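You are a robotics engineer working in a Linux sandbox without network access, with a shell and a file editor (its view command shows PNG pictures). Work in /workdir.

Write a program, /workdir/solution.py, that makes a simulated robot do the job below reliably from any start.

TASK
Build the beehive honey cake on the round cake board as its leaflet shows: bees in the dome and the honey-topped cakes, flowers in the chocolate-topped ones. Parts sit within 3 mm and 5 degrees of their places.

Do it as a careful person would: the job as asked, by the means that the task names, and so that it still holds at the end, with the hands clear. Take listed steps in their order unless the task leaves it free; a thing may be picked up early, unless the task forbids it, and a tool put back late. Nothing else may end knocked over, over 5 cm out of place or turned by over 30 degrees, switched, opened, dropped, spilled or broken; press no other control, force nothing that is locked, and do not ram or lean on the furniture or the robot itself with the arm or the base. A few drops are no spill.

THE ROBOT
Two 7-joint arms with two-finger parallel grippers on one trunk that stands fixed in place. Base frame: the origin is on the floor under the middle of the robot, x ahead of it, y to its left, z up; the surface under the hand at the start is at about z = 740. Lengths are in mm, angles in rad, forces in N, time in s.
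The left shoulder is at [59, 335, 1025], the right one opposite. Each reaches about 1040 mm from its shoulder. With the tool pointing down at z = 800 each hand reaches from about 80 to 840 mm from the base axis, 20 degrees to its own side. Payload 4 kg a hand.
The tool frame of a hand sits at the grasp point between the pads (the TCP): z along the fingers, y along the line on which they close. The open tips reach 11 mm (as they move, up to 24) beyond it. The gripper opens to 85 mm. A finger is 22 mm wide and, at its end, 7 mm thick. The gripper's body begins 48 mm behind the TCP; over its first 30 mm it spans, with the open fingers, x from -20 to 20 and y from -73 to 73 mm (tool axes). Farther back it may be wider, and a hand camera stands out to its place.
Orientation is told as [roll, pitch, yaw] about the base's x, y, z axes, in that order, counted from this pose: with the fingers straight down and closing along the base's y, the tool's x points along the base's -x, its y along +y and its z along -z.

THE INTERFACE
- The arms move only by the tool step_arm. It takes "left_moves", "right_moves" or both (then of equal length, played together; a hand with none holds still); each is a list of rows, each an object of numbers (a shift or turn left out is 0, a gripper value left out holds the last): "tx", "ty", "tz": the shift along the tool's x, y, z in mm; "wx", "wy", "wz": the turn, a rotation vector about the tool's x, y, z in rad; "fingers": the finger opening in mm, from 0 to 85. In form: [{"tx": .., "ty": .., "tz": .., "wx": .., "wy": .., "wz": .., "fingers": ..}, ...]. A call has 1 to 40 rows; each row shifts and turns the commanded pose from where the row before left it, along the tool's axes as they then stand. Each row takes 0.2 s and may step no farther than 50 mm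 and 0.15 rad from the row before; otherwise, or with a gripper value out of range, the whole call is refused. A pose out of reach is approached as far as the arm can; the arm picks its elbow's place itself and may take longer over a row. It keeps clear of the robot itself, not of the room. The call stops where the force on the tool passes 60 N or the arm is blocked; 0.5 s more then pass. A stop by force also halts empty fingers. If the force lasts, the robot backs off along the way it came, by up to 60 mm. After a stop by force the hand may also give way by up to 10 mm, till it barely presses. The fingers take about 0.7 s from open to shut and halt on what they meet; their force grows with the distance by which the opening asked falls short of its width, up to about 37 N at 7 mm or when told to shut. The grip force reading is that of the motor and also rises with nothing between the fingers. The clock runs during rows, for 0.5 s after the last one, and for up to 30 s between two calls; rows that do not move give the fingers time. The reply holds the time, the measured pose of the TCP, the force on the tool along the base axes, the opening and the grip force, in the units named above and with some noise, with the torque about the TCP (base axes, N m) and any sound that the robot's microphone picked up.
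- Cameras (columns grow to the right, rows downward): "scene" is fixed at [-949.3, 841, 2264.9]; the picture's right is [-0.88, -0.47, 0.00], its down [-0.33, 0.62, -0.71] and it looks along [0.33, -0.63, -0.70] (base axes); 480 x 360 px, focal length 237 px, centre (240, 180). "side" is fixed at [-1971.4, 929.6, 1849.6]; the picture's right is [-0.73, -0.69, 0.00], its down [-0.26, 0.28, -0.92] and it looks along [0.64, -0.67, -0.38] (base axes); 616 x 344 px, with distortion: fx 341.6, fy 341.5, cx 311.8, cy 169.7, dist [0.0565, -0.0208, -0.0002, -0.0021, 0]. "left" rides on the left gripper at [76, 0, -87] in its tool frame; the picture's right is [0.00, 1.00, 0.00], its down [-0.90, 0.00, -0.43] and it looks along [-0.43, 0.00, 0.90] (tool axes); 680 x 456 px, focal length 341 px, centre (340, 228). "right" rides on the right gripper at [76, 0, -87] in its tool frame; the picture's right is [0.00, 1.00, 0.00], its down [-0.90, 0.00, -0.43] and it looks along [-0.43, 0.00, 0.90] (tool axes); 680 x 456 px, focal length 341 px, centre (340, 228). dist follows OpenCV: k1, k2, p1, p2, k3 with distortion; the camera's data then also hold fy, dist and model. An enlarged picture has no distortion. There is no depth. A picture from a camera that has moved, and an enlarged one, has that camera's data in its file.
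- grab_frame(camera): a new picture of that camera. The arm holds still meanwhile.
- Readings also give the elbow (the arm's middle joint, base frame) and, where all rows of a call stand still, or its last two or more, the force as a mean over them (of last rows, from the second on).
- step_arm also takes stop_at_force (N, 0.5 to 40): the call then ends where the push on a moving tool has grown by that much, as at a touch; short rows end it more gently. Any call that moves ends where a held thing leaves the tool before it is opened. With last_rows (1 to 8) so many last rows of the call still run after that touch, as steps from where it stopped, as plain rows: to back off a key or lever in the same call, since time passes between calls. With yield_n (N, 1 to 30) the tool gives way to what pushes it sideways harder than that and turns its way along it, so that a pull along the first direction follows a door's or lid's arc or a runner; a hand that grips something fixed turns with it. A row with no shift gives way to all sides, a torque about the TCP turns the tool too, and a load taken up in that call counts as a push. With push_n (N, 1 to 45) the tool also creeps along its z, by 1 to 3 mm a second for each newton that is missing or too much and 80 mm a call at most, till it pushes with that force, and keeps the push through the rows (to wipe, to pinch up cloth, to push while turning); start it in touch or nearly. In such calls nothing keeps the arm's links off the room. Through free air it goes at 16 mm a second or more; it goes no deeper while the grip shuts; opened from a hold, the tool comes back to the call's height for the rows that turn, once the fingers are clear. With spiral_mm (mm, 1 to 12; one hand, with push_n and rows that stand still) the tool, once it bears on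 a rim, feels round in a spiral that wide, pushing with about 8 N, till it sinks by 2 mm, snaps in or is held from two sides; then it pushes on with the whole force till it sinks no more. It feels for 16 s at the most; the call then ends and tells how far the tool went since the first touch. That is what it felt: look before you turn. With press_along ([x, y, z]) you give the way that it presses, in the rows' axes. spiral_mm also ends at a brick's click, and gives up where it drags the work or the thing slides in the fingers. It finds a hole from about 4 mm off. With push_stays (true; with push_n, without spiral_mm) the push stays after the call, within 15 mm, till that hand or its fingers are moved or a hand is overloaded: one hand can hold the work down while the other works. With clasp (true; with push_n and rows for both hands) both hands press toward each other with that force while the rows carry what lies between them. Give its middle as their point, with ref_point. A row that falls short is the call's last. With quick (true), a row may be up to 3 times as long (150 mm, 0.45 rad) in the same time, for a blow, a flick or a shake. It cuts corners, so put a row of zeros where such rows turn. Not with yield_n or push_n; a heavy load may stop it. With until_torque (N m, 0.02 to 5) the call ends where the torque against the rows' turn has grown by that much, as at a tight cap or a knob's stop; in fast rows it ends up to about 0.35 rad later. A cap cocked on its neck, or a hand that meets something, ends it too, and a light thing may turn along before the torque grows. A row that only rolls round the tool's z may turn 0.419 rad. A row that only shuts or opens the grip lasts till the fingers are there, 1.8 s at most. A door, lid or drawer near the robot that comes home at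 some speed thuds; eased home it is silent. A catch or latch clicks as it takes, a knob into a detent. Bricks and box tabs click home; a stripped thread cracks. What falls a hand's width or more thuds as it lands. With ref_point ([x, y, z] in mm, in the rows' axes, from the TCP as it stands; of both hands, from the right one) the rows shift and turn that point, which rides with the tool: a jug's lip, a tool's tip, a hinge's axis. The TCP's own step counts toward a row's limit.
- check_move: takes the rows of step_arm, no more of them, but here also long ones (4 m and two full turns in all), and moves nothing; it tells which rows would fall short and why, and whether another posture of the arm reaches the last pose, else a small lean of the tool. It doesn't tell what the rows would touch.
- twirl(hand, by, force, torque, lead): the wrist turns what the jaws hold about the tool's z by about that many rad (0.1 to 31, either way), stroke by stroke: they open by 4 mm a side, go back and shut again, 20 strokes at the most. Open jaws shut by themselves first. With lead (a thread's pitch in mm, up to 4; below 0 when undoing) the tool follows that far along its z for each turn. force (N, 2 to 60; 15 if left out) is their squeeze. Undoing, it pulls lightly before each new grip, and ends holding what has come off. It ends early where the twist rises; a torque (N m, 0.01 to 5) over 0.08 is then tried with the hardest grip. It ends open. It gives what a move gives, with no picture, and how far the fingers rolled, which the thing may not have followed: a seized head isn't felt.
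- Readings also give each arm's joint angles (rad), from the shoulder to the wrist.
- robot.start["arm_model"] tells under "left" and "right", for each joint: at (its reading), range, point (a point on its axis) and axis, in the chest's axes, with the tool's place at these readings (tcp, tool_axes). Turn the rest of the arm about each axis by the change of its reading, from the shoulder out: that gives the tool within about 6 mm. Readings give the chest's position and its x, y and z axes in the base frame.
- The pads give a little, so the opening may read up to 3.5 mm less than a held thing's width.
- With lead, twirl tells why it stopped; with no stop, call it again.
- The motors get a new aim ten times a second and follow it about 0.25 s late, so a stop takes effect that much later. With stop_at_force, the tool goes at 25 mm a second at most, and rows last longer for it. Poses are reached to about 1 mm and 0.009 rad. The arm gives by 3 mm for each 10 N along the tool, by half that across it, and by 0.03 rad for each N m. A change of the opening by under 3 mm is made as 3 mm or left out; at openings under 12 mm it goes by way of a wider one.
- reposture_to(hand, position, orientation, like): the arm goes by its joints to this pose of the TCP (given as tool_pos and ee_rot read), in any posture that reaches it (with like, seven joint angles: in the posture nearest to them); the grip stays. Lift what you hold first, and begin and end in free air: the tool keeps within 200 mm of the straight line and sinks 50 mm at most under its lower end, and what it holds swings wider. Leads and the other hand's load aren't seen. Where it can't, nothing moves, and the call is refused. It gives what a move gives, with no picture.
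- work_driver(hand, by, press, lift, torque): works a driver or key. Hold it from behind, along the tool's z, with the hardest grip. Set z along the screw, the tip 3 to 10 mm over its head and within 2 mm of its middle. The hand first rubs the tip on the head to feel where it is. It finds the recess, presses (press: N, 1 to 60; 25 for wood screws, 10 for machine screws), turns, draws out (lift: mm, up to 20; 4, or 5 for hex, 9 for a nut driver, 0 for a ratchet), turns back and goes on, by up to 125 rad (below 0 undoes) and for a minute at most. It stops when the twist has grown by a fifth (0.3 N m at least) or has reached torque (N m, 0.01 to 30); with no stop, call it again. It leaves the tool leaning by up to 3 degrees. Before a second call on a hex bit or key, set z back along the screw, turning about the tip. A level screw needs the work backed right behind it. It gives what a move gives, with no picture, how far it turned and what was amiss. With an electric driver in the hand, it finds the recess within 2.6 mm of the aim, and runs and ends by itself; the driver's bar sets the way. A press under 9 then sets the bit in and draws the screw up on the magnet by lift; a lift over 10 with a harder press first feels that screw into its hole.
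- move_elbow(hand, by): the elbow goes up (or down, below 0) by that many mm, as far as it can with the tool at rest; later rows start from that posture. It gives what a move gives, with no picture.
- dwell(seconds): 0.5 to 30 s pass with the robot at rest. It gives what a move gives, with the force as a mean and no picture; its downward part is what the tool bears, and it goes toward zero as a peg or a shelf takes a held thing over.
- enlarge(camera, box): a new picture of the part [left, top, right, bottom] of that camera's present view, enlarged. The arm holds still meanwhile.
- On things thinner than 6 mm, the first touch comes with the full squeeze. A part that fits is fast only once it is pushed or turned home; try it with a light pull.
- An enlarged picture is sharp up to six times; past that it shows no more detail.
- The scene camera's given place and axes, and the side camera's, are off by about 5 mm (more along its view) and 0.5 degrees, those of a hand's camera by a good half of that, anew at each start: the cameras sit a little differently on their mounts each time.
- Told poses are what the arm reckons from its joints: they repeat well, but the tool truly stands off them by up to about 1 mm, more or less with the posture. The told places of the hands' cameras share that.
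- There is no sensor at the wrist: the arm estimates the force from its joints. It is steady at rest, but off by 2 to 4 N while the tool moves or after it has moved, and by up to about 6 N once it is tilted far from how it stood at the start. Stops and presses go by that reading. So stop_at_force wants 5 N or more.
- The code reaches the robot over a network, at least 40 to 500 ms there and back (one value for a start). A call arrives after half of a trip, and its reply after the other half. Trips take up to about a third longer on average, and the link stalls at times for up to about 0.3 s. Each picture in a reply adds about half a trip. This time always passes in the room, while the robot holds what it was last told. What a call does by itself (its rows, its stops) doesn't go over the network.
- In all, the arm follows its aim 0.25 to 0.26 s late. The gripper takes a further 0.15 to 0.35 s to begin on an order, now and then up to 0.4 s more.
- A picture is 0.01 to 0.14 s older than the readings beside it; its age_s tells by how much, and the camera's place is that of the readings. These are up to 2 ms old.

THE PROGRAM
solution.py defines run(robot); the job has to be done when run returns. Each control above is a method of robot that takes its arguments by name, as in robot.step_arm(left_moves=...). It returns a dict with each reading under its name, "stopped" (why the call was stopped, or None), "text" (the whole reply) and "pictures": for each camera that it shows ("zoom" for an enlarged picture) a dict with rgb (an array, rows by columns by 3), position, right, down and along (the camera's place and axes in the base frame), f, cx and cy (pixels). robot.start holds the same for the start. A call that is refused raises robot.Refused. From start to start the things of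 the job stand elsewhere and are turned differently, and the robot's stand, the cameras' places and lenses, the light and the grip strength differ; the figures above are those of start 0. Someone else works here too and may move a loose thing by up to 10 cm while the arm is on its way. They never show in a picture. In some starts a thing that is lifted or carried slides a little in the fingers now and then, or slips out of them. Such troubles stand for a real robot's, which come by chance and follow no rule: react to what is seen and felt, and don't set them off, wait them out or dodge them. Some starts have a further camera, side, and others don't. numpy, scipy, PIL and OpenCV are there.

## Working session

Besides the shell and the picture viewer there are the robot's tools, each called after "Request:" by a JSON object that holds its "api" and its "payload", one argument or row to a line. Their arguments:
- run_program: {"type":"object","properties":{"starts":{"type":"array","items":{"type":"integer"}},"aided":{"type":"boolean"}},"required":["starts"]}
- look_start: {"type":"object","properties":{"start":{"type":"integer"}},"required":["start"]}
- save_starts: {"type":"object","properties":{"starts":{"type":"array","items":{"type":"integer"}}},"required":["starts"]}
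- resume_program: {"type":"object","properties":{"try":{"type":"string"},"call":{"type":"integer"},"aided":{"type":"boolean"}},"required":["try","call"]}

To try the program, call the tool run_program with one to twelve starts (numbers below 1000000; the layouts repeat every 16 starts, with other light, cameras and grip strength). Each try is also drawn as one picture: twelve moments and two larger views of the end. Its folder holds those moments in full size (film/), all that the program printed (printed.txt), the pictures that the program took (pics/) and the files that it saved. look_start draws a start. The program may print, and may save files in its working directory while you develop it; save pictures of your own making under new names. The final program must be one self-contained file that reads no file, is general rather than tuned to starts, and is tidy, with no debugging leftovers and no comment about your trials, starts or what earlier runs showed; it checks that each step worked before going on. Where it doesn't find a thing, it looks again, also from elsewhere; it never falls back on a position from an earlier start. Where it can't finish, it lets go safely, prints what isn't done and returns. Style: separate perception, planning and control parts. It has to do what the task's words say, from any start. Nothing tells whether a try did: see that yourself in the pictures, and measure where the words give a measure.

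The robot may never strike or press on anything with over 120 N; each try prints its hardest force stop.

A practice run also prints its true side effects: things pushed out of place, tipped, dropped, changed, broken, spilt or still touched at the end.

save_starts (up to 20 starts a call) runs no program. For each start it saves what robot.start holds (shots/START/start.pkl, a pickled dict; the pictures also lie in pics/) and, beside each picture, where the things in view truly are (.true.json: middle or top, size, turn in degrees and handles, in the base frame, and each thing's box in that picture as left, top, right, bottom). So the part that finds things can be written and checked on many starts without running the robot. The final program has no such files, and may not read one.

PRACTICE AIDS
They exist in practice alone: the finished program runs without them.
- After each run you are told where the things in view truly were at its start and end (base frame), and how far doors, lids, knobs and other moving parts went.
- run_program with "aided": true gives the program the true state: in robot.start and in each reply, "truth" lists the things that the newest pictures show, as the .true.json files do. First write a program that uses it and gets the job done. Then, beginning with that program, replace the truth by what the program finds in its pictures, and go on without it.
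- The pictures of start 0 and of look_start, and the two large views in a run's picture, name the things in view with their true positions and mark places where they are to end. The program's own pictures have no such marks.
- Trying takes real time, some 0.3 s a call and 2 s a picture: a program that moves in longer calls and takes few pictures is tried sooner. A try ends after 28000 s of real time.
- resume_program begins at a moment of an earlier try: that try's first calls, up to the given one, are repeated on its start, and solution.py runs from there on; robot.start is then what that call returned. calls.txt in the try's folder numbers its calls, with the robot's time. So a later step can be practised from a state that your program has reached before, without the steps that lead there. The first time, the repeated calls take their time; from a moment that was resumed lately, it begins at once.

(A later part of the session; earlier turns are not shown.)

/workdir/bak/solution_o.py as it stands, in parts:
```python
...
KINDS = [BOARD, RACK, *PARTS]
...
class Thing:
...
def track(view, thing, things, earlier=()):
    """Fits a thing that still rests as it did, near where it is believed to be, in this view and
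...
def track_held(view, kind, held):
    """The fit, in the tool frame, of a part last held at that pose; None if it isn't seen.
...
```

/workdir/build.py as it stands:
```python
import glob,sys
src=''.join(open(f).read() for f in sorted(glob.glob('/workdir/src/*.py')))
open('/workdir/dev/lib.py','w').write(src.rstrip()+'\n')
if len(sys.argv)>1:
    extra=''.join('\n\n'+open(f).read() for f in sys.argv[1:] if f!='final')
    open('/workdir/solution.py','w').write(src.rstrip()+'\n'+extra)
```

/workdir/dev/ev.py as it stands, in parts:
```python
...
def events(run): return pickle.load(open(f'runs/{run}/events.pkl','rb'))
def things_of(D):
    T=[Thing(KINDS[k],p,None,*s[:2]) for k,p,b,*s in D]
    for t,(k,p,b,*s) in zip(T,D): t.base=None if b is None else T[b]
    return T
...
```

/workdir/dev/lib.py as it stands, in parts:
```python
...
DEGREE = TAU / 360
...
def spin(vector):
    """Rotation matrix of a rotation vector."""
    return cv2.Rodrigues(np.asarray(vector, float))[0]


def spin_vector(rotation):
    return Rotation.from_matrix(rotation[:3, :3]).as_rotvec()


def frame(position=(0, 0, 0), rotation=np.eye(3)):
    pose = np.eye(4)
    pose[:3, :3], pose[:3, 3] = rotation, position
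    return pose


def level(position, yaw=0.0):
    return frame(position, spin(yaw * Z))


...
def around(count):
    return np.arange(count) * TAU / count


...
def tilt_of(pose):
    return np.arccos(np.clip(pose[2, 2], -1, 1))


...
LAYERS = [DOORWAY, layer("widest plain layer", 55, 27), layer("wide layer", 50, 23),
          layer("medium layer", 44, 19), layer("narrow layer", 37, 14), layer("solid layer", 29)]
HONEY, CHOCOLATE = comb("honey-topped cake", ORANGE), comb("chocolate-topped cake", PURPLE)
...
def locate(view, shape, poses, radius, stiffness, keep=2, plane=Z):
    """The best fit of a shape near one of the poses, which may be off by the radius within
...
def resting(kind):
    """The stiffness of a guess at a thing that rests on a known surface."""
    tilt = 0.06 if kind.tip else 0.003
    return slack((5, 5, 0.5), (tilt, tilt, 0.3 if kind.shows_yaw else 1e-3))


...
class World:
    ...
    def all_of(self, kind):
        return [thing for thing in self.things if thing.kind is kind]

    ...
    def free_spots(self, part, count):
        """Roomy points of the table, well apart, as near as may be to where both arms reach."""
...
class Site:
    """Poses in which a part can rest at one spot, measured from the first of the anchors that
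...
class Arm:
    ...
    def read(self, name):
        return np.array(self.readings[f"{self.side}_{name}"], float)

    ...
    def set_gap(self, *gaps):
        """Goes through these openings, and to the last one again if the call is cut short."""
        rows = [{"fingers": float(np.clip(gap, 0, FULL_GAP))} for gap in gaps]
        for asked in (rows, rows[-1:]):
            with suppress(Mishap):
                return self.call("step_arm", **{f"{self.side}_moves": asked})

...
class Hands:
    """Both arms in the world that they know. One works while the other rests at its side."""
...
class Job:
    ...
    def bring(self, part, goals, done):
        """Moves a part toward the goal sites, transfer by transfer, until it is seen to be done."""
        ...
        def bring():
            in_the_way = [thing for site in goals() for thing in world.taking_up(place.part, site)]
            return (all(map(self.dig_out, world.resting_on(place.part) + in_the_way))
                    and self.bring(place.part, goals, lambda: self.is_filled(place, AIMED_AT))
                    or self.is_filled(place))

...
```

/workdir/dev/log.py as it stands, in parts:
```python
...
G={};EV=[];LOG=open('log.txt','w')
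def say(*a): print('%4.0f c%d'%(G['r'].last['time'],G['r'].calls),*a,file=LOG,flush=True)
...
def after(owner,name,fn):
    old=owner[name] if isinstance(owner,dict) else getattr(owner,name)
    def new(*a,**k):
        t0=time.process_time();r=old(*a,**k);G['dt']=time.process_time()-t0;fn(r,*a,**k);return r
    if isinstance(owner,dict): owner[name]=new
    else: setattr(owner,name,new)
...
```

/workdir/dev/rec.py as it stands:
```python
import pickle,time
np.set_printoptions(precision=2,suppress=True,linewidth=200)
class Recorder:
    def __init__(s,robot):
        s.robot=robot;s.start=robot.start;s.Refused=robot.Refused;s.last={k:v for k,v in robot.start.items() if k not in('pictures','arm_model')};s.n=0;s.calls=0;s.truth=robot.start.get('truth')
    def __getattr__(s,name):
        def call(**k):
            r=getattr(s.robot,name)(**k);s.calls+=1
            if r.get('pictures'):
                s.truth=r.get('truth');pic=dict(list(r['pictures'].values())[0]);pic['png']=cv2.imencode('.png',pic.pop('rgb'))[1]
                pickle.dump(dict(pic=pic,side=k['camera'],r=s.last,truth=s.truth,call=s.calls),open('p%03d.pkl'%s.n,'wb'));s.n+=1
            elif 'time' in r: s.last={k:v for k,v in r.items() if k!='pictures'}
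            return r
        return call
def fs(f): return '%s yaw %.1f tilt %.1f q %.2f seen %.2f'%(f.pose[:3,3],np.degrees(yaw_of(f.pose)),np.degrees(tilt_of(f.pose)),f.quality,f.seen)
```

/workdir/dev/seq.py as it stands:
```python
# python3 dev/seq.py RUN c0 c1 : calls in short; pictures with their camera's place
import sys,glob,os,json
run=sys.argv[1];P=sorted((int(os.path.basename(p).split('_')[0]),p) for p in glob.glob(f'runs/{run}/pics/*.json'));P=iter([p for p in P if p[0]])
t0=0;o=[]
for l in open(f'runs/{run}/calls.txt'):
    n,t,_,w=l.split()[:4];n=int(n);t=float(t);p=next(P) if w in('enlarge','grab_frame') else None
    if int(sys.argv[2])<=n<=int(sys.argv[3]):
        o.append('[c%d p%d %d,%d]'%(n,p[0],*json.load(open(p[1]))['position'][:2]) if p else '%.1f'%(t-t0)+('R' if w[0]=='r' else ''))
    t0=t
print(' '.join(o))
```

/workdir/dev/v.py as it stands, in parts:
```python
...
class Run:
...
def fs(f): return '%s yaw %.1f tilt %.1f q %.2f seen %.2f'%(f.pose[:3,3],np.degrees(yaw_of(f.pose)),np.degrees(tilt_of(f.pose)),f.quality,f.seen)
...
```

View /workdir/view/a.png

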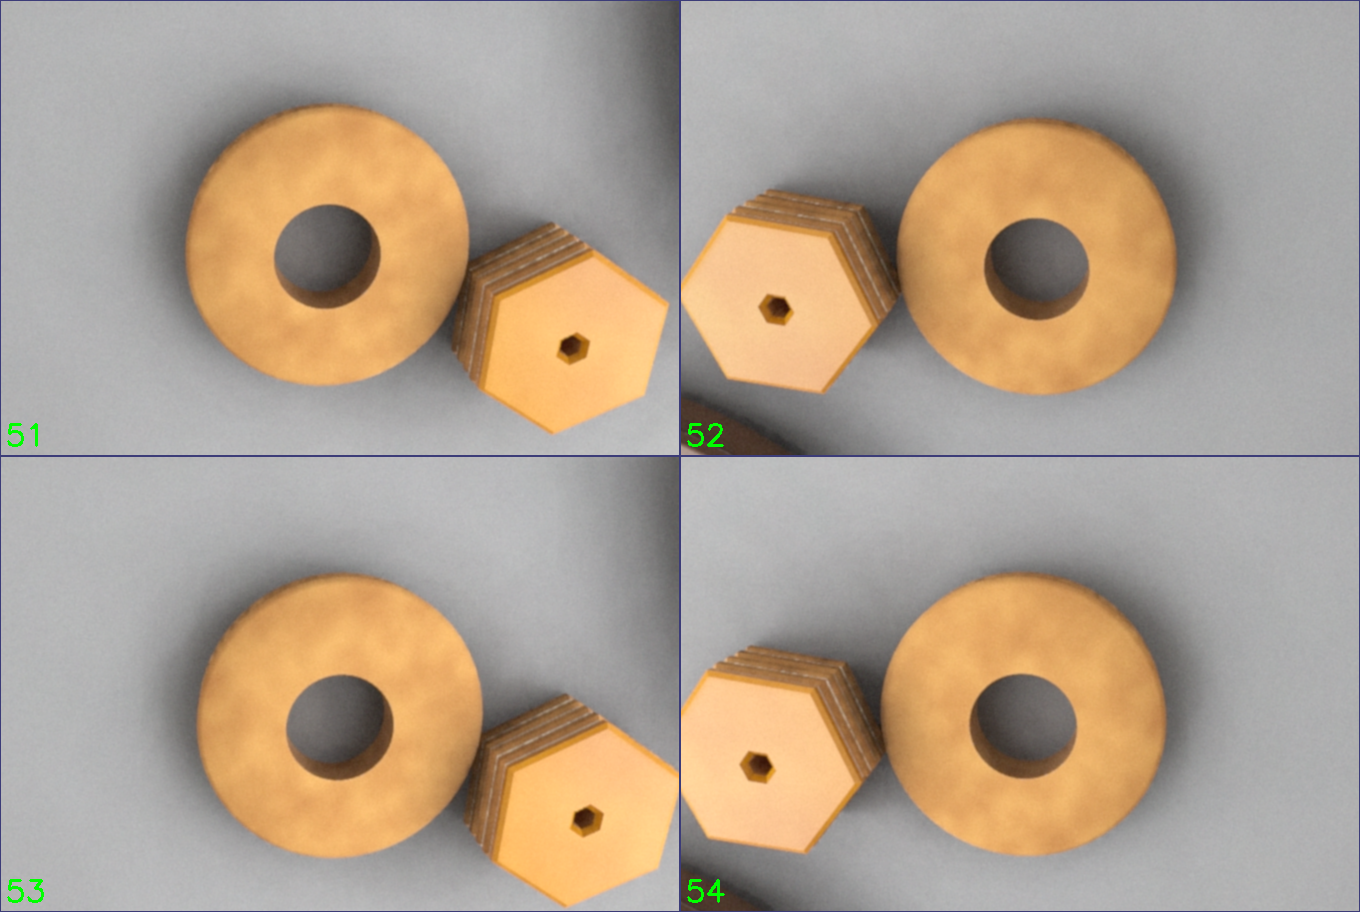

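```bash
cd /workdir && export OMP_NUM_THREADS=1; cat dev/v.py | head -30; cat > dev/t3.py <<'E'
from dev.ev import *
exec(open("dev/rec.py").read())
run='074_start629';R=Run(run)
M=pickle.load(open(f'runs/{run}/mounts.pkl','rb'))
for i in range(0,12):
    d=pickle.load(open(f'runs/{run}/p{i:03d}.pkl','rb'));s=d['side'];print(i,s,d['call'],d['r'].get(s+'_finger_gap'),np.round(d['r'].get(s+'_tool_pos')),np.round(d['pic']['position']))
for s in M: print(s,M[s][:3,3],np.degrees(spin_vector(M[s])))
for run2 in ('067_start613','067_start611'):
    M=pickle.load(open(f'runs/{run2}/mounts.pkl','rb'))
    for s in M: print(run2,s,M[s][:3,3],np.degrees(spin_vector(M[s])))
for i in (51,52,53,54):
    v=R[i];print(i,v.eye,fs(locate(v,HONEY.shape,[level((466,116,740),y) for y in around(36)[:6]],12,resting(HONEY))))
E
python3 -m dev.t3
```

```text
import pickle,json,time,glob,sys,os
from dev.lib import *
import dev.lib as lib
from dev.mont import montage
np.set_printoptions(precision=2,suppress=True,linewidth=170)
def ld(n,run):
    d=pickle.load(open(f'/workdir/runs/{run}/{n if isinstance(n,str) else "p%03d"%n}.pkl','rb'))
    if 'png' in d['pic']: d['pic']['rgb']=cv2.imdecode(d['pic']['png'],1)
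    return d
def toolpose(r,h): return frame(r[h+'_tool_pos'],Rotation.from_euler('xyz',r[h+'_ee_rot']).as_matrix()@np.diag([-1.,1,-1]))
class Run:
    def __init__(s,run):
        s.run=run;s.n=len(glob.glob(f'/workdir/runs/{run}/p[0-9]*.pkl'));s.cam={}
        for i in(0,1):
            d=ld(i,run);s.cam[d['side']]=Camera(d['pic'],toolpose(d['r'],d['side']))
        f=f'/workdir/runs/{run}/mounts.pkl'
        if os.path.exists(f):
            s.told={h:c.mount for h,c in s.cam.items()}
            for h,m in pickle.load(open(f,'rb')).items(): s.cam[h].mount=m
    def __getitem__(s,i):
        d=ld(i,s.run);h=d['side'];v=View(d['pic'],s.cam[h],toolpose(d['r'],h),d['r'][h+'_finger_gap']);v.side=h;v.i=i
        t=d['truth'] or [];v.truth=t['things'] if isinstance(t,dict) else t;return v
def draw(view,items,gamma=.8):
    im=np.ascontiguousarray((255*np.clip(view.rgb[...,::-1]/255,0,1)**gamma).astype(np.uint8))
    cs,_=cv2.findContours(view.clear.astype(np.uint8),cv2.RETR_LIST,cv2.CHAIN_APPROX_NONE);cv2.drawContours(im,cs,-1,(120,60,60),1)
    for it in items:
        shape,pose=it[:2]
        _,px,n,t,_=view.trace(shape,pose)
        for p,k in zip(px,t): cv2.circle(im,(int(p[0]*8),int(p[1]*8)),12 if view.focal>400 else 5,[(255,0,0),(255,0,255),(0,200,0),(0,255,255),(0,0,255)][k],-1,cv2.LINE_AA,3)
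        if len(it)>2 and len(px): cv2.putText(im,it[2],tuple(np.clip(px.min(0).astype(int),12,600).tolist()),0,.5,(0,255,0),1,cv2.LINE_AA)
0 right 1 82.4 [ 596. -442.  933.] [ 622. -487. 1035.]
1 left 2 8.4 [ 343.  544. 1049.] [ 403.  591. 1135.]
2 right 3 82.4 [ 596. -442.  933.] [ 622. -487. 1035.]
3 left 4 8.4 [ 343.  544. 1049.] [ 403.  591. 1135.]
4 right 5 82.4 [ 596. -442.  933.] [ 622. -486. 1035.]
5 right 6 82.4 [ 596. -442.  933.] [ 622. -486. 1035.]
6 right 8 82.4 [ 342. -544. 1049.] [ 403. -588. 1136.]
7 right 9 82.4 [ 342. -544. 1049.] [ 403. -588. 1136.]
8 left 10 8.4 [ 343.  544. 1049.] [ 403.  591. 1135.]
9 left 11 8.4 [ 343.  544. 1049.] [ 403.  591. 1135.]
10 left 12 8.4 [ 343.  544. 1049.] [ 403.  591. 1135.]
11 left 13 8.4 [ 343.  544. 1049.] [ 403.  591. 1135.]
right [ 77.74   1.22 -91.82] [-20.4  -20.    88.29]
left [ 81.75  -1.19 -78.62] [-22.31 -22.04  87.88]
067_start613 right [ 76.64   0.48 -85.17] [-19.94 -19.88  88.38]
067_start613 left [ 75.01   1.35 -84.39] [-20.29 -19.84  88.26]
067_start611 right [ 71.56   3.77 -83.87] [-19.92 -19.92  88.12]
067_start611 left [ 74.5    1.09 -80.87] [-20.02 -20.21  88.5 ]
51 [418.44 223.69 962.99] [464.52 111.03 740.59] yaw 36.1 tilt 0.2 q 0.78 seen 0.99
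52 [358.15 119.06 963.51] [469.66 120.23 740.43] yaw 34.8 tilt 0.1 q 0.83 seen 0.96
53 [415.99 227.25 973.46] [464.92 110.14 740.71] yaw 36.3 tilt 0.2 q 0.78 seen 0.96
54 [356.29 122.53 973.79] [469.66 120.78 740.41] yaw 34.7 tilt 0.2 q 0.91 seen 0.88
```

```bash
cd /workdir && export OMP_NUM_THREADS=1; cat > dev/x_keepwake.py <<'E'
# the state comes from another start of the same layout: the cameras are measured anew
def _fresh(r,j,robot):
    del j.wake;j.hands=Hands(robot);j.hands.world=j.world;j.hands.active=j.hands.arms[0]
    for a in j.hands.arms: a.set_gap(85)
    for t in j.world.things:
        if t.kind is LAYERS[4]: t.lost=True;t.pose=level((400,170,840))
    j.places=j.places[:5]
after(Job,'__init__',_fresh)
Job.inspect=lambda j:None
ROUNDS=1
E
python3 build.py dev/_state.py dev/rec.py dev/log.py dev/x_keepwake.py
```

```text
(no output)
```

Request:
{"api": "resume_program", "payload": {
  "try": "073_start629",
  "call": 197
}}

```text
start 629: the program ran to its end; ended at 491 s after 86 calls; force stops 0; side effects: none; picture: runs/075_start629/film.png
truly, at the start (base frame, mm): round cake board middle [641.0, 157.0, 753.0], turned -89.0 degrees; doorway cake layer middle [590.0, 532.0, 748.0], turned 87.0 degrees; widest plain cake layer middle [716.0, 366.0, 748.0], turned -78.0 degrees; wide cake layer middle [754.0, 507.0, 748.0], turned -93.0 degrees; medium cake layer middle [558.0, 382.0, 748.0], turned -66.0 degrees; narrow cake layer middle [964.0, -121.0, 748.0], turned -156.0 degrees; solid cake layer middle [847.0, -293.0, 748.0], turned 8.0 degrees; glazed cake dome middle [684.0, -202.0, 751.0], turned -120.0 degrees; honey-topped comb cake middle [464.0, 118.0, 756.0], turned 98.0 degrees; chocolate-topped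 comb cake middle [678.0, -59.0, 756.0], turned 140.0 degrees; honey-topped comb cake middle [767.0, -69.0, 756.0], turned 166.0 degrees; chocolate-topped comb cake middle [611.0, -176.0, 756.0], turned -84.0 degrees; honey-topped comb cake middle [437.0, -145.0, 756.0], turned -145.0 degrees; chocolate-topped comb cake middle [429.0, -348.0, 756.0], turned 43.0 degrees; sugar bee middle [681.0, -265.0, 747.0], turned -53.0 degrees; sugar flower middle [599.0, -260.0, 756.0], turned -4.0 degrees
truly, at the end (base frame, mm): round cake board middle [641.0, 157.0, 753.0], turned -89.0 degrees; doorway cake layer middle [641.0, 156.0, 768.0], turned -90.0 degrees; widest plain cake layer middle [640.0, 157.0, 784.0], turned -92.0 degrees; wide cake layer middle [641.0, 156.0, 800.0], turned -106.0 degrees; medium cake layer middle [641.0, 156.0, 816.0], turned -80.0 degrees; narrow cake layer middle [641.0, 157.0, 832.0], turned -25.0 degrees; solid cake layer middle [847.0, -293.0, 748.0], turned 8.0 degrees; glazed cake dome middle [684.0, -202.0, 751.0], turned -120.0 degrees; honey-topped comb cake middle [466.0, 116.0, 756.0], turned 95.0 degrees; chocolate-topped comb cake middle [678.0, -59.0, 756.0], turned 140.0 degrees; honey-topped comb cake middle [767.0, -69.0, 756.0], turned 166.0 degrees; chocolate-topped comb cake middle [611.0, -176.0, 756.0], turned -84.0 degrees; honey-topped comb cake middle [437.0, -145.0, 756.0], turned -145.0 degrees; chocolate-topped comb cake middle [429.0, -348.0, 756.0], turned 43.0 degrees; sugar bee middle [474.0, -211.0, 747.0], turned 91.0 degrees; sugar bee middle [449.0, 7.0, 747.0], turned -134.0 degrees
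narrow layer: the narrow layer isn't where it was
```

```bash
cd /workdir && export OMP_NUM_THREADS=1; grep -v "detect.*\[\]" runs/075_start629/log.txt | cut -c1-170; python3 -m dev.ev 075_start629 4 15-30 2>&1 | tail -2
```

```text
 332 c5   gap asked 85.0 is 85.3 force 0.0
 334 c6   gap asked 85.0 is 85.3 force 0.0
 337 c11 cal 0.77
 337 c15 cal 0.89
 360 c21   p13 narrow la [416.34 157.63 757.13] yaw 132.4 tilt 179.6 q 1.00 seen 0.99 d [-0.4  0.5  0.2]  
 360 c21 STUDY p13 0s narrow la [417. 157. 757.] [416.56 157.43 756.68] yaw 121.1 tilt 179.6 q 1.00 seen 0.99 
 360 c21 CHECK medium layer 0.2/0.0 True
 360 c21 CHECK medium layer 0.2/0.0 True
 360 c21 CHECK medium layer 0.2/0.0 True
 360 c21 CHECK medium layer 0.2/0.0 True
 360 c21 PLAN narrow layer [417. 157. 757.] 12s right cost 16.2 w74.0 lean 15 az 164 camv > table lean 15 az -173 camv
 374 c22   gap asked 82.0 is 82.4 force 0.0
 378 c24   p15 narrow la [416.86 156.92 756.06] yaw 66.1 tilt 179.6 q 0.95 seen 0.88 d [ 0.3 -0.5 -0.6]  
 379 c26   p16 narrow la [416.82 157.07 756.06] yaw 23.5 tilt 179.4 q 0.93 seen 0.88 d [-0.   0.2  0. ]  
 382 c27   lowered off [ 0.  -0.  -0.2] F [0.  0.5 1.1] gap 82.4 grip 0.1
 384 c28 MISHAP stopped in row 2 (right hand): the held thing left the tool
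 385 c29   gap asked 71.6 is 72.1 force 0.8
 386 c31   steady 71.6 1.4
 392 c34   p17 held q 0.83 d [ 0.5 -0.1 -0.3] turn [-0.3 -0.   0.1] 
 394 c36   p18 held q 0.98 d [ 0.1 -0.  -0.2] turn [ 0.   0.2 -0. ] 
 396 c37   lowered off [0.1 0.  0.1] F [ 0.1 -0.6  0.8] gap 71.6 grip 0.8
 397 c38   gap asked 82.0 is 82.9 force 0.1
 399 c40   p19 narrow la [379.89 -60.08 756.13] yaw 96.5 tilt 179.6 q 0.95 seen 0.99 d [-0.1 -0.1 -0.1]  
 399 c40 CHECK medium layer 0.2/0.0 True
 399 c40 CHECK medium layer 0.2/0.0 True
 399 c40 PLAN narrow layer [380. -60. 756.] 12s left cost 12.6 w74.0 lean 62 az -158 cam^ > table lean 55 az 67 camv
 417 c42   gap asked 82.0 is 82.4 force 0.0
 423 c44   p20 narrow la [379.01 -60.23 756.86] yaw 93.7 tilt 179.6 q 1.00 seen 0.91 d [-0.9 -0.1  0.7]  
 425 c46   p21 narrow la [379.07 -60.23 756.86] yaw 74.6 tilt 179.6 q 1.00 seen 0.93 d [ 0.1 -0.   0. ]  
 427 c47   lowered off [ 0.1  0.2 -0.5] F [-2.8  3.   2.3] gap 82.4 grip 0.1
 429 c48   gap asked 71.6 is 71.6 force 1.3
 430 c50   steady 71.6 0.9
 437 c53   p22 held q 0.58 d [ 0.8 -0.1  0.4] turn [-0.1 -0.5 -0.1] 
 440 c55   p23 held q 0.57 d [ 0.9 -0.   0.7] turn [ 0.  -0.2  0.1] 
 445 c59   lowered off [0.2 0.8 0.2] F [2.2 0.1 2.3] gap 71.6 grip 0.9
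 446 c60   gap asked 82.0 is 82.9 force 0.0
 448 c62   p24 narrow la NONE 
 448 c62 MISHAP the narrow layer isn't where it was
 455 c64 detect p25 0s [('narrow la', [472.0, 302.0, 740.0])]
 463 c68   p26 narrow la [472.59 302.08 740.  ] yaw 67.5 tilt 0.0 q 1.00 seen 0.99 d [0.1 0.6 0. ]  
 463 c68 STUDY p26 0s narrow la [472. 302. 740.] [472.58 301.9  740.  ] yaw 67.5 tilt 0.0 q 1.00 seen 0.99 
 463 c68 CHECK medium layer 0.2/0.0 True
 463 c68 CHECK medium layer 0.2/0.0 True
 463 c68 PLAN narrow layer [473. 302. 740.] 0s left cost 0.6 w74.0 lean 15 az 173 camv > goal lean 15 az 91 camv
 467 c70   p28 narrow la [472.62 301.65 740.  ] yaw 67.5 tilt 0.0 q 1.00 seen 0.99 d [ 0.  -0.3  0. ]  
 469 c72   p29 narrow la [472.5  301.71 740.  ] yaw 67.5 tilt 0.0 q 1.00 seen 0.99 d [-0.1  0.1  0. ]  
 471 c73   lowered off [-0.1  0.6 -0.3] F [-0.7  0.2  1.7] gap 82.4 grip 0.0
 473 c74   gap asked 71.6 is 72.1 force 1.0
 474 c76   steady 72.1 1.4
 479 c79   p30 held q 0.99 d [ 0.4 -0.   0.1] turn [-0.  0.  0.] 
 479 c79   p30 board [640.99 156.65 766.  ] yaw -88.8 tilt 0.0 q 0.94 seen 0.52 d [-0.1  0.2  0. ]  
 479 c79   p30 medium la [640.93 156.09 808.  ] yaw -13.8 tilt 0.0 q 1.00 seen 0.60 d [-0.3 -0.6  0. ]  
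 481 c81   p31 held q 0.99 d [-0.  -0.   0.1] turn [-0. -0.  0.] 
 481 c81   p31 board [640.88 156.73 766.  ] yaw -88.8 tilt 0.0 q 0.89 seen 0.55 d [-0.1  0.1  0. ]  
 481 c81   p31 medium la [640.87 156.08 808.  ] yaw -13.8 tilt 0.0 q 1.00 seen 0.31 d [-0.2 -0.7  0. ]  
 484 c82   lowered off [0.4 0.  0.1] F [0.2 1.7 1.8] gap 72.1 grip 1.3
 485 c83   gap asked 82.0 is 82.1 force 0.1
 487 c85   p32 narrow la [641.45 156.93 824.  ] yaw -13.8 tilt 0.0 q 1.00 seen 0.99 d [0.6 0.2 0. ]  
 487 c85 CHECK narrow layer 0.6/0.0 True
 487 c85 FILL 4 narrow layer True
 491 c86 END cpu 41
```

View /workdir/view/a.png

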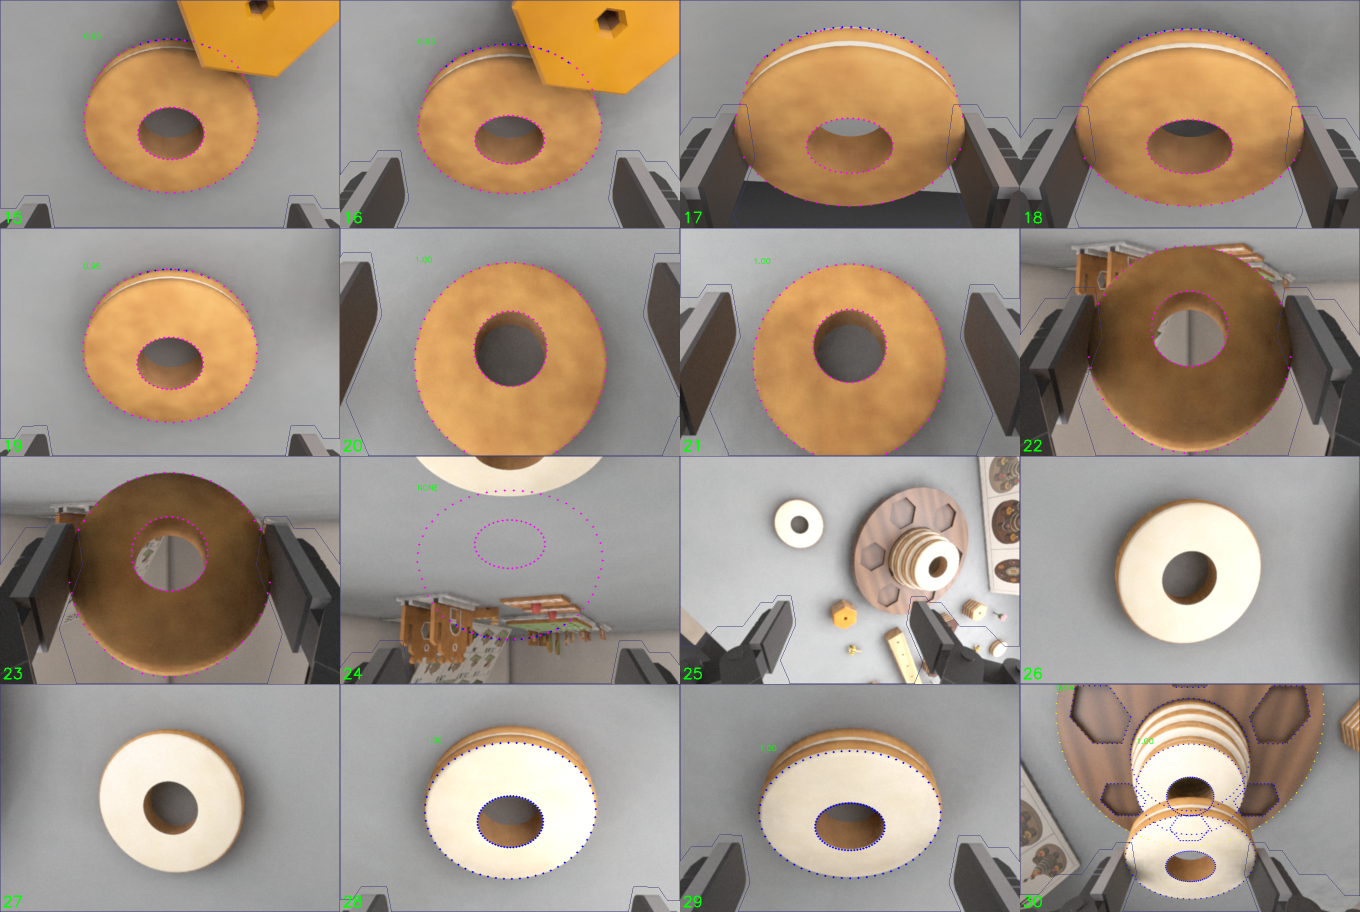

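```bash
cd /workdir && export OMP_NUM_THREADS=1; cat > dev/x_flip2.py <<'E'
def _fresh(r,j,robot):
    del j.wake;j.hands=Hands(robot);j.hands.world=j.world;j.hands.active=j.hands.arms[0]
    for a in j.hands.arms: a.set_gap(85)
    j.places=j.places[:7]
after(Job,'__init__',_fresh)
Job.inspect=lambda j:None
ROUNDS=1
_ts=table_sites
def table_sites(world,part,aslant=False): return [] if part.kind is LAYERS[4] and not aslant else _ts(world,part,aslant)
_fill=Job.fill
def fill(j,place):
    if place.kind is LAYERS[5] and not G.get('flipped'):
        G['flipped']=1;part=j.world.all_of(place.kind)[0];k=part.kind
        def lie(t): return frame((12-(k.shape.cloud@t[2]).min())*Z,t)
        def goals(): return [Site([level(s,y)@lie(spin(117*DEGREE*Y)@spin(w*Z)) for y in around(16)]) for s in j.world.free_spots(part,3) for w in around(6)]
        say('TEST flip',j.bring(part,goals,lambda:tilt_of(part.pose)>2.8))
    return _fill(j,place)
Job.fill=fill
E
python3 build.py dev/_state.py dev/rec.py dev/log.py dev/x_flip2.py; python3 dev/seq.py 073_start629 150 162
```

```text
1.5 2.0 [c152 p177 634,384] 2.6 [c154 p179 714,139] 1.8 [c156 p181 714,139] 2.0 1.2 1.9 [c160 p185 714,139] 19.7 5.6
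```

Request:
{"api": "resume_program", "payload": {
  "try": "073_start629",
  "call": 160
}}

```text
start 629: the program ran to its end; ended at 530 s after 169 calls; force stops 0; side effects: none; picture: runs/076_start629/film.png
truly, at the start (base frame, mm): round cake board middle [641.0, 157.0, 753.0], turned -89.0 degrees; doorway cake layer middle [590.0, 532.0, 748.0], turned 87.0 degrees; widest plain cake layer middle [716.0, 366.0, 748.0], turned -78.0 degrees; wide cake layer middle [754.0, 507.0, 748.0], turned -93.0 degrees; medium cake layer middle [558.0, 382.0, 748.0], turned -66.0 degrees; narrow cake layer middle [964.0, -121.0, 748.0], turned -156.0 degrees; solid cake layer middle [847.0, -293.0, 748.0], turned 8.0 degrees; glazed cake dome middle [684.0, -202.0, 751.0], turned -120.0 degrees; honey-topped comb cake middle [464.0, 118.0, 756.0], turned 98.0 degrees; chocolate-topped comb cake middle [678.0, -59.0, 756.0], turned 140.0 degrees; honey-topped comb cake middle [767.0, -69.0, 756.0], turned 166.0 degrees; chocolate-topped comb cake middle [611.0, -176.0, 756.0], turned -84.0 degrees; honey-topped comb cake middle [437.0, -145.0, 756.0], turned -145.0 degrees; chocolate-topped comb cake middle [429.0, -348.0, 756.0], turned 43.0 degrees; sugar bee middle [681.0, -265.0, 747.0], turned -53.0 degrees; sugar flower middle [599.0, -260.0, 756.0], turned -4.0 degrees
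truly, at the end (base frame, mm): round cake board middle [641.0, 157.0, 753.0], turned -89.0 degrees; doorway cake layer middle [641.0, 156.0, 768.0], turned -90.0 degrees; widest plain cake layer middle [640.0, 157.0, 784.0], turned -92.0 degrees; wide cake layer middle [641.0, 156.0, 800.0], turned -106.0 degrees; medium cake layer middle [641.0, 156.0, 816.0], turned -80.0 degrees; narrow cake layer middle [641.0, 156.0, 832.0], turned 159.0 degrees; solid cake layer middle [641.0, 157.0, 848.0], turned -98.0 degrees; glazed cake dome middle [642.0, 157.0, 867.0], turned -148.0 degrees; honey-topped comb cake middle [464.0, 118.0, 756.0], turned 98.0 degrees; chocolate-topped comb cake middle [678.0, -59.0, 756.0], turned 140.0 degrees; honey-topped comb cake middle [767.0, -69.0, 756.0], turned 166.0 degrees; chocolate-topped comb cake middle [611.0, -176.0, 756.0], turned -84.0 degrees; honey-topped comb cake middle [437.0, -145.0, 756.0], turned -145.0 degrees; chocolate-topped comb cake middle [429.0, -348.0, 756.0], turned 43.0 degrees; sugar bee middle [681.0, -265.0, 747.0], turned -53.0 degrees; sugar flower middle [599.0, -260.0, 756.0], turned -4.0 degrees
solid layer: the solid layer isn't where it was
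solid layer: the solid layer isn't where it was
solid layer: the solid layer isn't where it was
```

```bash
cd /workdir; cp bak/solution_o.py solution.py; grep -v "detect.*\[\]\|CHECK\|gap asked\|steady" runs/076_start629/log.txt | cut -c1-160
```

```text
 233 c10 cal 0.76
 241 c15 cal 0.92
 241 c15 PLAN narrow layer [ 965. -122.  740.] 17s right cost 8.1 w74.0 lean 55 az 30 cam^ > goal lean 55 az -14 cam^
 270 c18   p12 narrow la [ 964.38 -120.98  740.  ] yaw 0.0 tilt 0.0 q 1.00 seen 0.92 d [-0.5  1.2  0. ]  
 272 c20   p13 narrow la [ 964.29 -121.    740.  ] yaw 0.0 tilt 0.0 q 1.00 seen 0.99 d [-0.1 -0.   0. ]  
 274 c21   lowered off [-0.5  0.3 -0.8] F [2.6 0.7 1.5] gap 82.4 grip 0.0
 286 c27   p14 held q 1.00 d [0.6 0.1 0.2] turn [-0.   0.5 -0. ] 
 286 c27   p14 board [641.4  156.24 766.  ] yaw -89.1 tilt 0.0 q 0.89 seen 0.18 d [ 0.3 -0.2  0. ]  
 288 c29   p15 held q 1.00 d [-0.   0.   0.1] turn [0. 0. 0.] 
 288 c29   p15 board [641.55 156.08 766.  ] yaw -88.9 tilt 0.0 q 0.93 seen 0.25 d [ 0.2 -0.2  0. ]  
 288 c29   p15 medium la [640.87 156.15 808.  ] yaw -13.9 tilt 0.0 q 1.00 seen 0.20 d [-0.9  0.   0. ]  
 290 c30   lowered off [ 0.  -0.4  0.2] F [ 2.5  2.3 -3.1] gap 70.5 grip 1.3
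 293 c33   p16 narrow la [641.23 155.79 824.  ] yaw -43.9 tilt 0.0 q 1.00 seen 0.93 d [-0.3 -0.3  0. ]  
 293 c33 FILL 4 narrow layer True
 293 c33 PLAN solid layer [ 848. -294.  740.] 0s right cost 6.9 w58.0 lean 62 az -60 cam^ > goal lean 55 az 90 camv
 298 c36   p17 solid lay [ 847.24 -293.5   740.  ] yaw -0.0 tilt 0.0 q 1.00 seen 0.98 d [-0.5  0.4  0. ]  
 300 c38   p18 solid lay [ 847.29 -293.38  740.  ] yaw -0.0 tilt 0.0 q 1.00 seen 0.98 d [0.1 0.1 0. ]  
 304 c40   lowered off [0.8 0.  0.1] F [ 1.1  1.6 -3.6] gap 66.4 grip 0.1
 306 c42 MISHAP stopped in row 1 (right hand): the held thing left the tool
 308 c44 MISHAP stopped in row 1 (right hand): the held thing left the tool
 316 c48   p19 held q 0.69 d [ 1.5 -0.1  0.9] turn [0.1 0.1 0.2] 
 318 c50   p20 held q 0.66 d [-0.2  0.1  0.5] turn [-0.1  0.8 -0.2] 
 323 c54   lowered off [0.8 0.3 0.5] F [ 0.7 -1.2  4.4] gap 55.9 grip 1.4
 326 c57   p21 solid lay NONE 
 326 c57 MISHAP the solid layer isn't where it was
 342 c63   p23 solid lay [ 373.5  -271.3   757.36] yaw 5.8 tilt 179.7 q 1.00 seen 0.98 d [-0.1  1.2 -0.2]  
 342 c63   p24 solid lay [ 373.88 -272.76  757.54] yaw 1.9 tilt 179.7 q 1.00 seen 0.98 d [ 0.3 -0.2 -0. ]  
 342 c63 STUDY p23 1s solid lay [ 374. -273.  758.] [ 373.47 -272.1   755.87] yaw 18.5 tilt 179.7 q 0.73 seen 0.98 
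 342 c63 TEST flip True
 342 c63 PLAN solid layer [ 373. -272.  756.] 10s right cost 17.1 w58.0 lean 15 az 180 camv > table lean 15 az -158 camv
 356 c65   p25 solid lay [ 374.06 -271.57  756.09] yaw 13.6 tilt 179.7 q 0.85 seen 0.99 d [0.6 0.5 0.2]  
 358 c67   p26 solid lay [ 374.08 -271.83  756.09] yaw -0.7 tilt 179.7 q 0.82 seen 0.99 d [ 0.  -0.3  0. ]  
 360 c68   lowered off [ 0.1  0.  -0. ] F [-0.3 -0.4  1.2] gap 65.6 grip 0.1
 367 c74   p27 held q 0.90 d [ 0.5  0.  -0.4] turn [ 0.1  0.3 -0. ] 
 369 c76   p28 held q 0.93 d [ 0.1  0.  -0.3] turn [ 0.1  0.3 -0. ] 
 374 c80   lowered off [-0.4 -0.8 -0.3] F [-0.3 -0.2  1. ] gap 54.3 grip 1.5
 377 c83   p29 solid lay [378.81 -61.24 755.85] yaw 33.3 tilt 179.7 q 0.89 seen 0.99 d [-1.2 -1.2 -0.3]  
 377 c83 PLAN solid layer [379. -61. 756.] 10s left cost 13.6 w58.0 lean 62 az -158 cam^ > table lean 55 az 45 camv
 399 c87   p30 solid lay [378.33 -61.4  756.82] yaw 37.9 tilt 179.7 q 1.00 seen 0.98 d [-0.5 -0.2  1. ]  
 401 c89   p31 solid lay [378.32 -61.45 756.82] yaw 36.9 tilt 179.7 q 1.00 seen 0.98 d [-0. -0.  0.]  
 407 c93   lowered off [0.4 0.  0.2] F [-1.3  4.   1.3] gap 66.4 grip 0.1
 410 c97 MISHAP the solid layer isn't where it was
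 424 c102   p32 solid lay [378.71 -60.86 756.83] yaw 33.6 tilt 179.7 q 1.00 seen 0.98 d [0.4 0.6 0. ]  
 424 c102   p33 solid lay [377.99 -62.06 756.92] yaw 35.0 tilt 179.7 q 1.00 seen 0.98 d [-0.3 -0.6  0.1]  
 424 c102 STUDY p32 1s solid lay [378. -61. 757.] [378.64 -61.57 755.43] yaw 25.8 tilt 179.7 q 0.82 seen 0.98 
 424 c102 PLAN solid layer [379. -62. 755.] 10s left cost 13.7 w58.0 lean 62 az -158 cam^ > table lean 55 az 45 camv
 438 c104   p34 solid lay [378.24 -61.61 756.58] yaw 26.9 tilt 179.7 q 1.00 seen 0.98 d [-0.4 -0.   1.2]  
 440 c106   p35 solid lay [378.24 -61.69 756.58] yaw 28.7 tilt 179.7 q 1.00 seen 0.98 d [ 0.  -0.1  0. ]  
 442 c107   lowered off [ 0.7  0.2 -0.2] F [-2.3  2.   0.7] gap 65.9 grip 0.0
 447 c112   p36 held q 0.94 d [ 1.5  0.  -0.1] turn [ 0.1 -4.1  0.2] 
 451 c114   p37 held q 0.69 d [ 0.2 -0.1 -0.3] turn [-0.1  0.3 -0.3] 
 453 c116   p38 held q 0.66 d [-0.2  0.1  0.2] turn [0.3 0.1 0.6] 
 456 c118   lowered off [ 0.  -0.   0.1] F [ 2.1 -0.2  2.3] gap 55.1 grip 0.8
 459 c121   p39 solid lay NONE 
 459 c121 MISHAP the solid layer isn't where it was
 462 c123 detect p40 0s [('solid lay', [369.0, -75.0, 740.0])]
 472 c127   p41 solid lay [368.23 -74.33 740.  ] yaw 45.0 tilt 0.0 q 1.00 seen 0.98 d [-0.4  1.   0. ]  
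 472 c127 STUDY p41 0s solid lay [369. -75. 740.] [368.2  -74.61 740.  ] yaw 45.0 tilt 0.0 q 1.00 seen 0.98 
 472 c127 PLAN solid layer [368. -75. 740.] 0s left cost 0.0 w58.0 lean 0 az -60 cam- > goal lean 0 az -14 cam-
 475 c129   p43 solid lay [368.03 -74.88 740.  ] yaw 45.0 tilt 0.0 q 1.00 seen 0.98 d [-0.2 -0.3  0. ]  
 477 c131   p44 solid lay [368.1  -74.78 740.  ] yaw 45.0 tilt 0.0 q 1.00 seen 0.98 d [0.1 0.1 0. ]  
 479 c132   lowered off [0.4 0.  0.2] F [-0.3  0.7  1. ] gap 65.9 grip 0.1
 487 c138   p45 held q 0.98 d [ 0.7  0.  -0. ] turn [-0.1 -0.3  0. ] 
 487 c138   p45 board [641.05 156.48 766.  ] yaw -88.8 tilt 0.0 q 0.94 seen 0.65 d [-0.5  0.4  0. ]  
 487 c138   p45 narrow la [641.26 155.87 824.  ] yaw -43.8 tilt 0.0 q 0.98 seen 0.55 d [ 0.5 -0.3  0. ]  
 489 c140   p46 held q 0.98 d [ 0. -0. -0.] turn [-0.  0. -0.] 
 489 c140   p46 board [641.12 156.58 766.  ] yaw -88.8 tilt 0.0 q 0.94 seen 0.64 d [0.1 0.1 0. ]  
 489 c140   p46 narrow la [641.55 155.96 824.  ] yaw -43.8 tilt 0.0 q 1.00 seen 0.26 d [ 0.8 -0.3  0. ]  
 492 c142   lowered off [ 0.6  0.1 -0.3] F [-0.3 -0.5  0.6] gap 55.1 grip 1.0
 496 c145   p47 solid lay [641.38 156.82 840.  ] yaw 91.2 tilt 0.0 q 1.00 seen 0.98 d [0.3 0.2 0. ]  
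 496 c145 FILL 5 solid layer True
 496 c145 PLAN dome [ 685. -203.  740.] 0s left cost 1.0 w40.0 lean 26 az -30 cam^ > goal lean 26 az -59 cam^
 500 c148   p48 dome [ 685.01 -202.38  740.  ] yaw 0.0 tilt 0.0 q 0.97 seen 0.99 d [0.3 0.1 0. ]  
 502 c150   p49 dome [ 685.02 -202.32  740.  ] yaw 0.0 tilt 0.0 q 0.97 seen 0.99 d [0.  0.1 0. ]  
 507 c153   lowered off [-0.2 -0.4 -0. ] F [-1.  -2.3 -1. ] gap 48.1 grip 0.0
 516 c159   p50 held q 0.88 d [-0.2 -0.  -0. ] turn [ 0.1 -0.4  0. ] 
 516 c159   p50 board [641.13 156.33 766.  ] yaw -88.7 tilt 0.0 q 0.93 seen 0.65 d [ 0.  -0.2  0. ]  
 516 c159   p50 solid lay [641.1  156.65 840.  ] yaw 91.3 tilt 0.0 q 1.00 seen 0.41 d [-0.3  0.1  0. ]  
 517 c161   p51 held q 0.87 d [-0.2  0.1 -0.1] turn [-0.7 -3.6 -0.4] 
 517 c161   p51 board [641.25 156.22 766.  ] yaw -88.7 tilt 0.0 q 0.91 seen 0.65 d [ 0.1 -0.1  0. ]  
 517 c161   p51 solid lay [641.14 156.44 840.  ] yaw 91.3 tilt 0.0 q 0.85 seen 0.49 d [-0.4 -0.   0. ]  
 523 c165   lowered off [0.3 0.6 0.7] F [ 0.  -1.3 -1.5] gap 37.5 grip 0.8
 526 c168   p52 dome [641.9  156.66 856.  ] yaw -28.7 tilt 0.0 q 0.91 seen 0.99 d [0.7 0.4 0. ]  
 526 c168 FILL 6 dome True
 530 c169 END cpu 67
```

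```bash
cd /workdir && export OMP_NUM_THREADS=1; python3 build.py; diff -r bak/src_o src; awk 'length>100{print FILENAME": "FNR}' src/*.py; cat > dev/t3.py <<'E'
from dev.ev import *
import importlib.util
exec(open("dev/rec.py").read())
sp=importlib.util.spec_from_file_location('old','bak/solution_o.py');old=importlib.util.module_from_spec(sp);sys.modules['old']=old;sp.loader.exec_module(old)
def othings(D):
    T=[old.Thing(old.KINDS[k],p,None,*s[:2]) for k,p,b,*s in D]
    for t,(k,p,b,*s) in zip(T,D): t.base=None if b is None else T[b]
    return T
n=0
for run in sys.argv[1:]:
    R=Run(run)
    for e in events(run):
        if e['ev']=='track' and e['i'] is not None and e['things'][e['i']][0]<8:
            v=R[e['pic']];T=things_of(e['things']);O=othings(e['things'])
            a=track(v,T[e['i']],T);b=old.track(v,O[e['i']],O)
        elif e['ev']=='held' and e['kind']<8:
            v=R[e['pic']];a=track_held(v,KINDS[e['kind']],e['held']);b=old.track_held(v,old.KINDS[e['kind']],e['held'])
        else: continue
        n+=1
        if (a is None)!=(b is None) or a and abs(a.pose-b.pose).max()>.05: print(run,e['ev'],e['pic'],a and fs(a),'| old',b and fs(b))
print(n,'compared')
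E
timeout 550 python3 -m dev.t3 062_start213 067_start611 068_start618
```

```text
diff -r bak/src_o/10_kit.py src/10_kit.py
18,19c18,19
<     (sign -1) that of what surrounds it. A flat piece faces up. Pieces that blend show no
<     outline against one another."""
---
>     (sign -1) that of what surrounds it. It is drawn where the sine of the eye's elevation is in
>     the range given; a flat piece from above. Pieces that blend show no outline between them."""
21c21
<     def __init__(self, vertices, tone=None, sign=1, samples=40, blends=False):
---
>     def __init__(self, vertices, tone=None, sign=1, samples=40, blends=False, drawn_from=None):
24a25
>         self.drawn_from = drawn_from or (0.3 if self.flat else -1, 1)
27a29,31
>     def is_drawn_from(self, eye):
>         return self.drawn_from[0] <= unit(eye - self.centre)[2] <= self.drawn_from[1]
> 
85,86c89
<         seen = np.repeat([not piece.flat or unit(eye - piece.centre)[2] > 0.3
<                           for piece in drawn], counts)
---
>         seen = np.repeat([piece.is_drawn_from(eye) for piece in drawn], counts)
156c159
<         return not self.tip and self.radius < 25
---
>         return not (self.tip or self.held_inside)
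187c190,191
<               Piece(lathe((radius - 1, 0), (radius, 2), (radius, 12.5), sides=24))]
---
>               Piece(lathe((radius - 1, 0), (radius, 2), (radius, 12.5), sides=24), ORANGE,
>                     samples=60, drawn_from=(-1, 0.3))]
189c193,194
<         pieces.append(Piece(lathe((bore - 0.12, 15.8)), BRIGHT, -1, 60))
---
>         pieces += [Piece(lathe((bore - 0.12, 15.8)), BRIGHT, -1, 60),
>                    Piece(lathe((bore, 0)), ORANGE, -1, 40, drawn_from=(-1, -0.3))]
diff -r bak/src_o/27_track.py src/27_track.py
9,12c9,14
<     """Whether a fit is good enough to be the thing. Little shows of a laden board, and a thing
<     that may lie anyhow has to fit better than one that is seated."""
<     loose = not (thing.in_hole or thing.base and not thing.kind.tip)
<     return fit.seen > 0.15 and fit.quality > LIKELY + (-0.1 if thing.kind is BOARD else 0.1 * loose)
---
>     """Whether a fit is good enough to be the thing. Little shows of a laden board, and mere
>     slivers from behind a wide load. What may lie anyhow has to fit better than what is seated."""
>     if thing.kind is BOARD:
>         return fit.seen > 0.06 and fit.quality > (LIKELY - 0.1 if fit.seen > 0.15 else SURE)
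>     seated = thing.in_hole or thing.base and not thing.kind.tip
>     return fit.seen > 0.15 and fit.quality > LIKELY + (0 if seated else 0.1)
62,66c64,73
< def shows_no_hole(view, kind, pose):
<     """Whether the view shows a blank face where a small cake in this pose would have its hole."""
<     face = apply(pose, lathe(*((radius, kind.height - 0.5) for radius in range(1, 7)), sides=12))
<     return (kind.tumbles and unit(view.eye - face[0]) @ pose[:3, 2] > 0.2 and view.shows(face).all()
<             and np.log(sample(view.tones, view.project(face)[None])[..., BRIGHT]).std() < 0.1)
---
> def shows_underside(view, kind, pose):
>     """Whether the view shows bare sponge where a small cake in this pose would have its icing
>     or its hole."""
>     radii = np.arange(1, 7) + (kind.radius - 12 if kind in LAYERS else 0)
>     face = apply(pose, lathe(*((radius, kind.height - 0.5) for radius in radii), sides=12))
>     facing = unit(view.eye - face[0]) @ pose[:3, 2] > 0.2
>     if not (kind.tumbles and facing and view.shows(face).all()):
>         return False
>     red, green, blue = np.log(sample(view.rgb, view.project(face)[None])[0]).T
>     return np.median(red - blue) > 0.75 if kind in LAYERS else green.std() < 0.1
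114c121
<     if any(shows_no_hole(view, kind, fit.pose) for view in views):
---
>     if any(shows_underside(view, kind, fit.pose) for view in views):
165a173
>         height = {BEE: 9, FLOWER: 15, HONEY: 21, CHOCOLATE: 21}.get(kind, 11)
168c176
<             landed = [other.kind.shape.distance(other.pose, line) < (7 if kind.tip else 19)
---
>             landed = [other.kind.shape.distance(other.pose, line) < (7 if kind.tip else height - 2)
170c178
<             landed.append(line[:, 2] < TABLE + {BEE: 9, FLOWER: 15, DOME: 11}.get(kind, 21))
---
>             landed.append(line[:, 2] < TABLE + height)
diff -r bak/src_o/34_steps.py src/34_steps.py
66,67c66,67
<     it may tip over. What is on its head is righted some way and left to settle; the dome so far
<     that the hand needs room beneath it."""
---
>     it may tip over. What is on its head is righted some way and left to settle; a round cake so
>     far that the hand needs room beneath it."""
80c80,81
<     left, lift = (TAU / 2 - 2 * LEANS[-1], 26) if kind is DOME else (TAU / 4, 0)
---
>     left, lift = ((TAU / 4, 0) if kind.folds else (TAU / 2 - 2 * LEANS[-1], 26) if kind is DOME
>                   else (TAU / 2 - LEANS[-2:].sum(), 12))
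diff -r bak/src_o/44_hands.py src/44_hands.py
172c172
<                 or shows_no_hole(view, part.kind, part.pose)):
---
>                 or shows_underside(view, part.kind, part.pose)):
062_start213 track 71 [639.73 157.77 766.  ] yaw -85.4 tilt 0.0 q 0.83 seen 0.09 | old NoneTraceback (most recent call last):
  File "<frozen runpy>", line 203, in _run_module_as_main
  File "<frozen runpy>", line 88, in _run_code
  File "/workdir/dev/t3.py", line 11, in <module>
    R=Run(run)
  File "/workdir/dev/v.py", line 15, in __init__
    d=ld(i,run);s.cam[d['side']]=Camera(d['pic'],toolpose(d['r'],d['side']))
  File "/workdir/dev/v.py", line 7, in ld
    d=pickle.load(open(f'/workdir/runs/{run}/{n if isinstance(n,str) else "p%03d"%n}.pkl','rb'))
                  ~~~~^^^^^^^^^^^^^^^^^^^^^^^^^^^^^^^^^^^^^^^^^^^^^^^^^^^^^^^^^^^^^^^^^^^^^^^^^
FileNotFoundError: [Errno 2] No such file or directory: '/workdir/runs/068_start618/p000.pkl'
```

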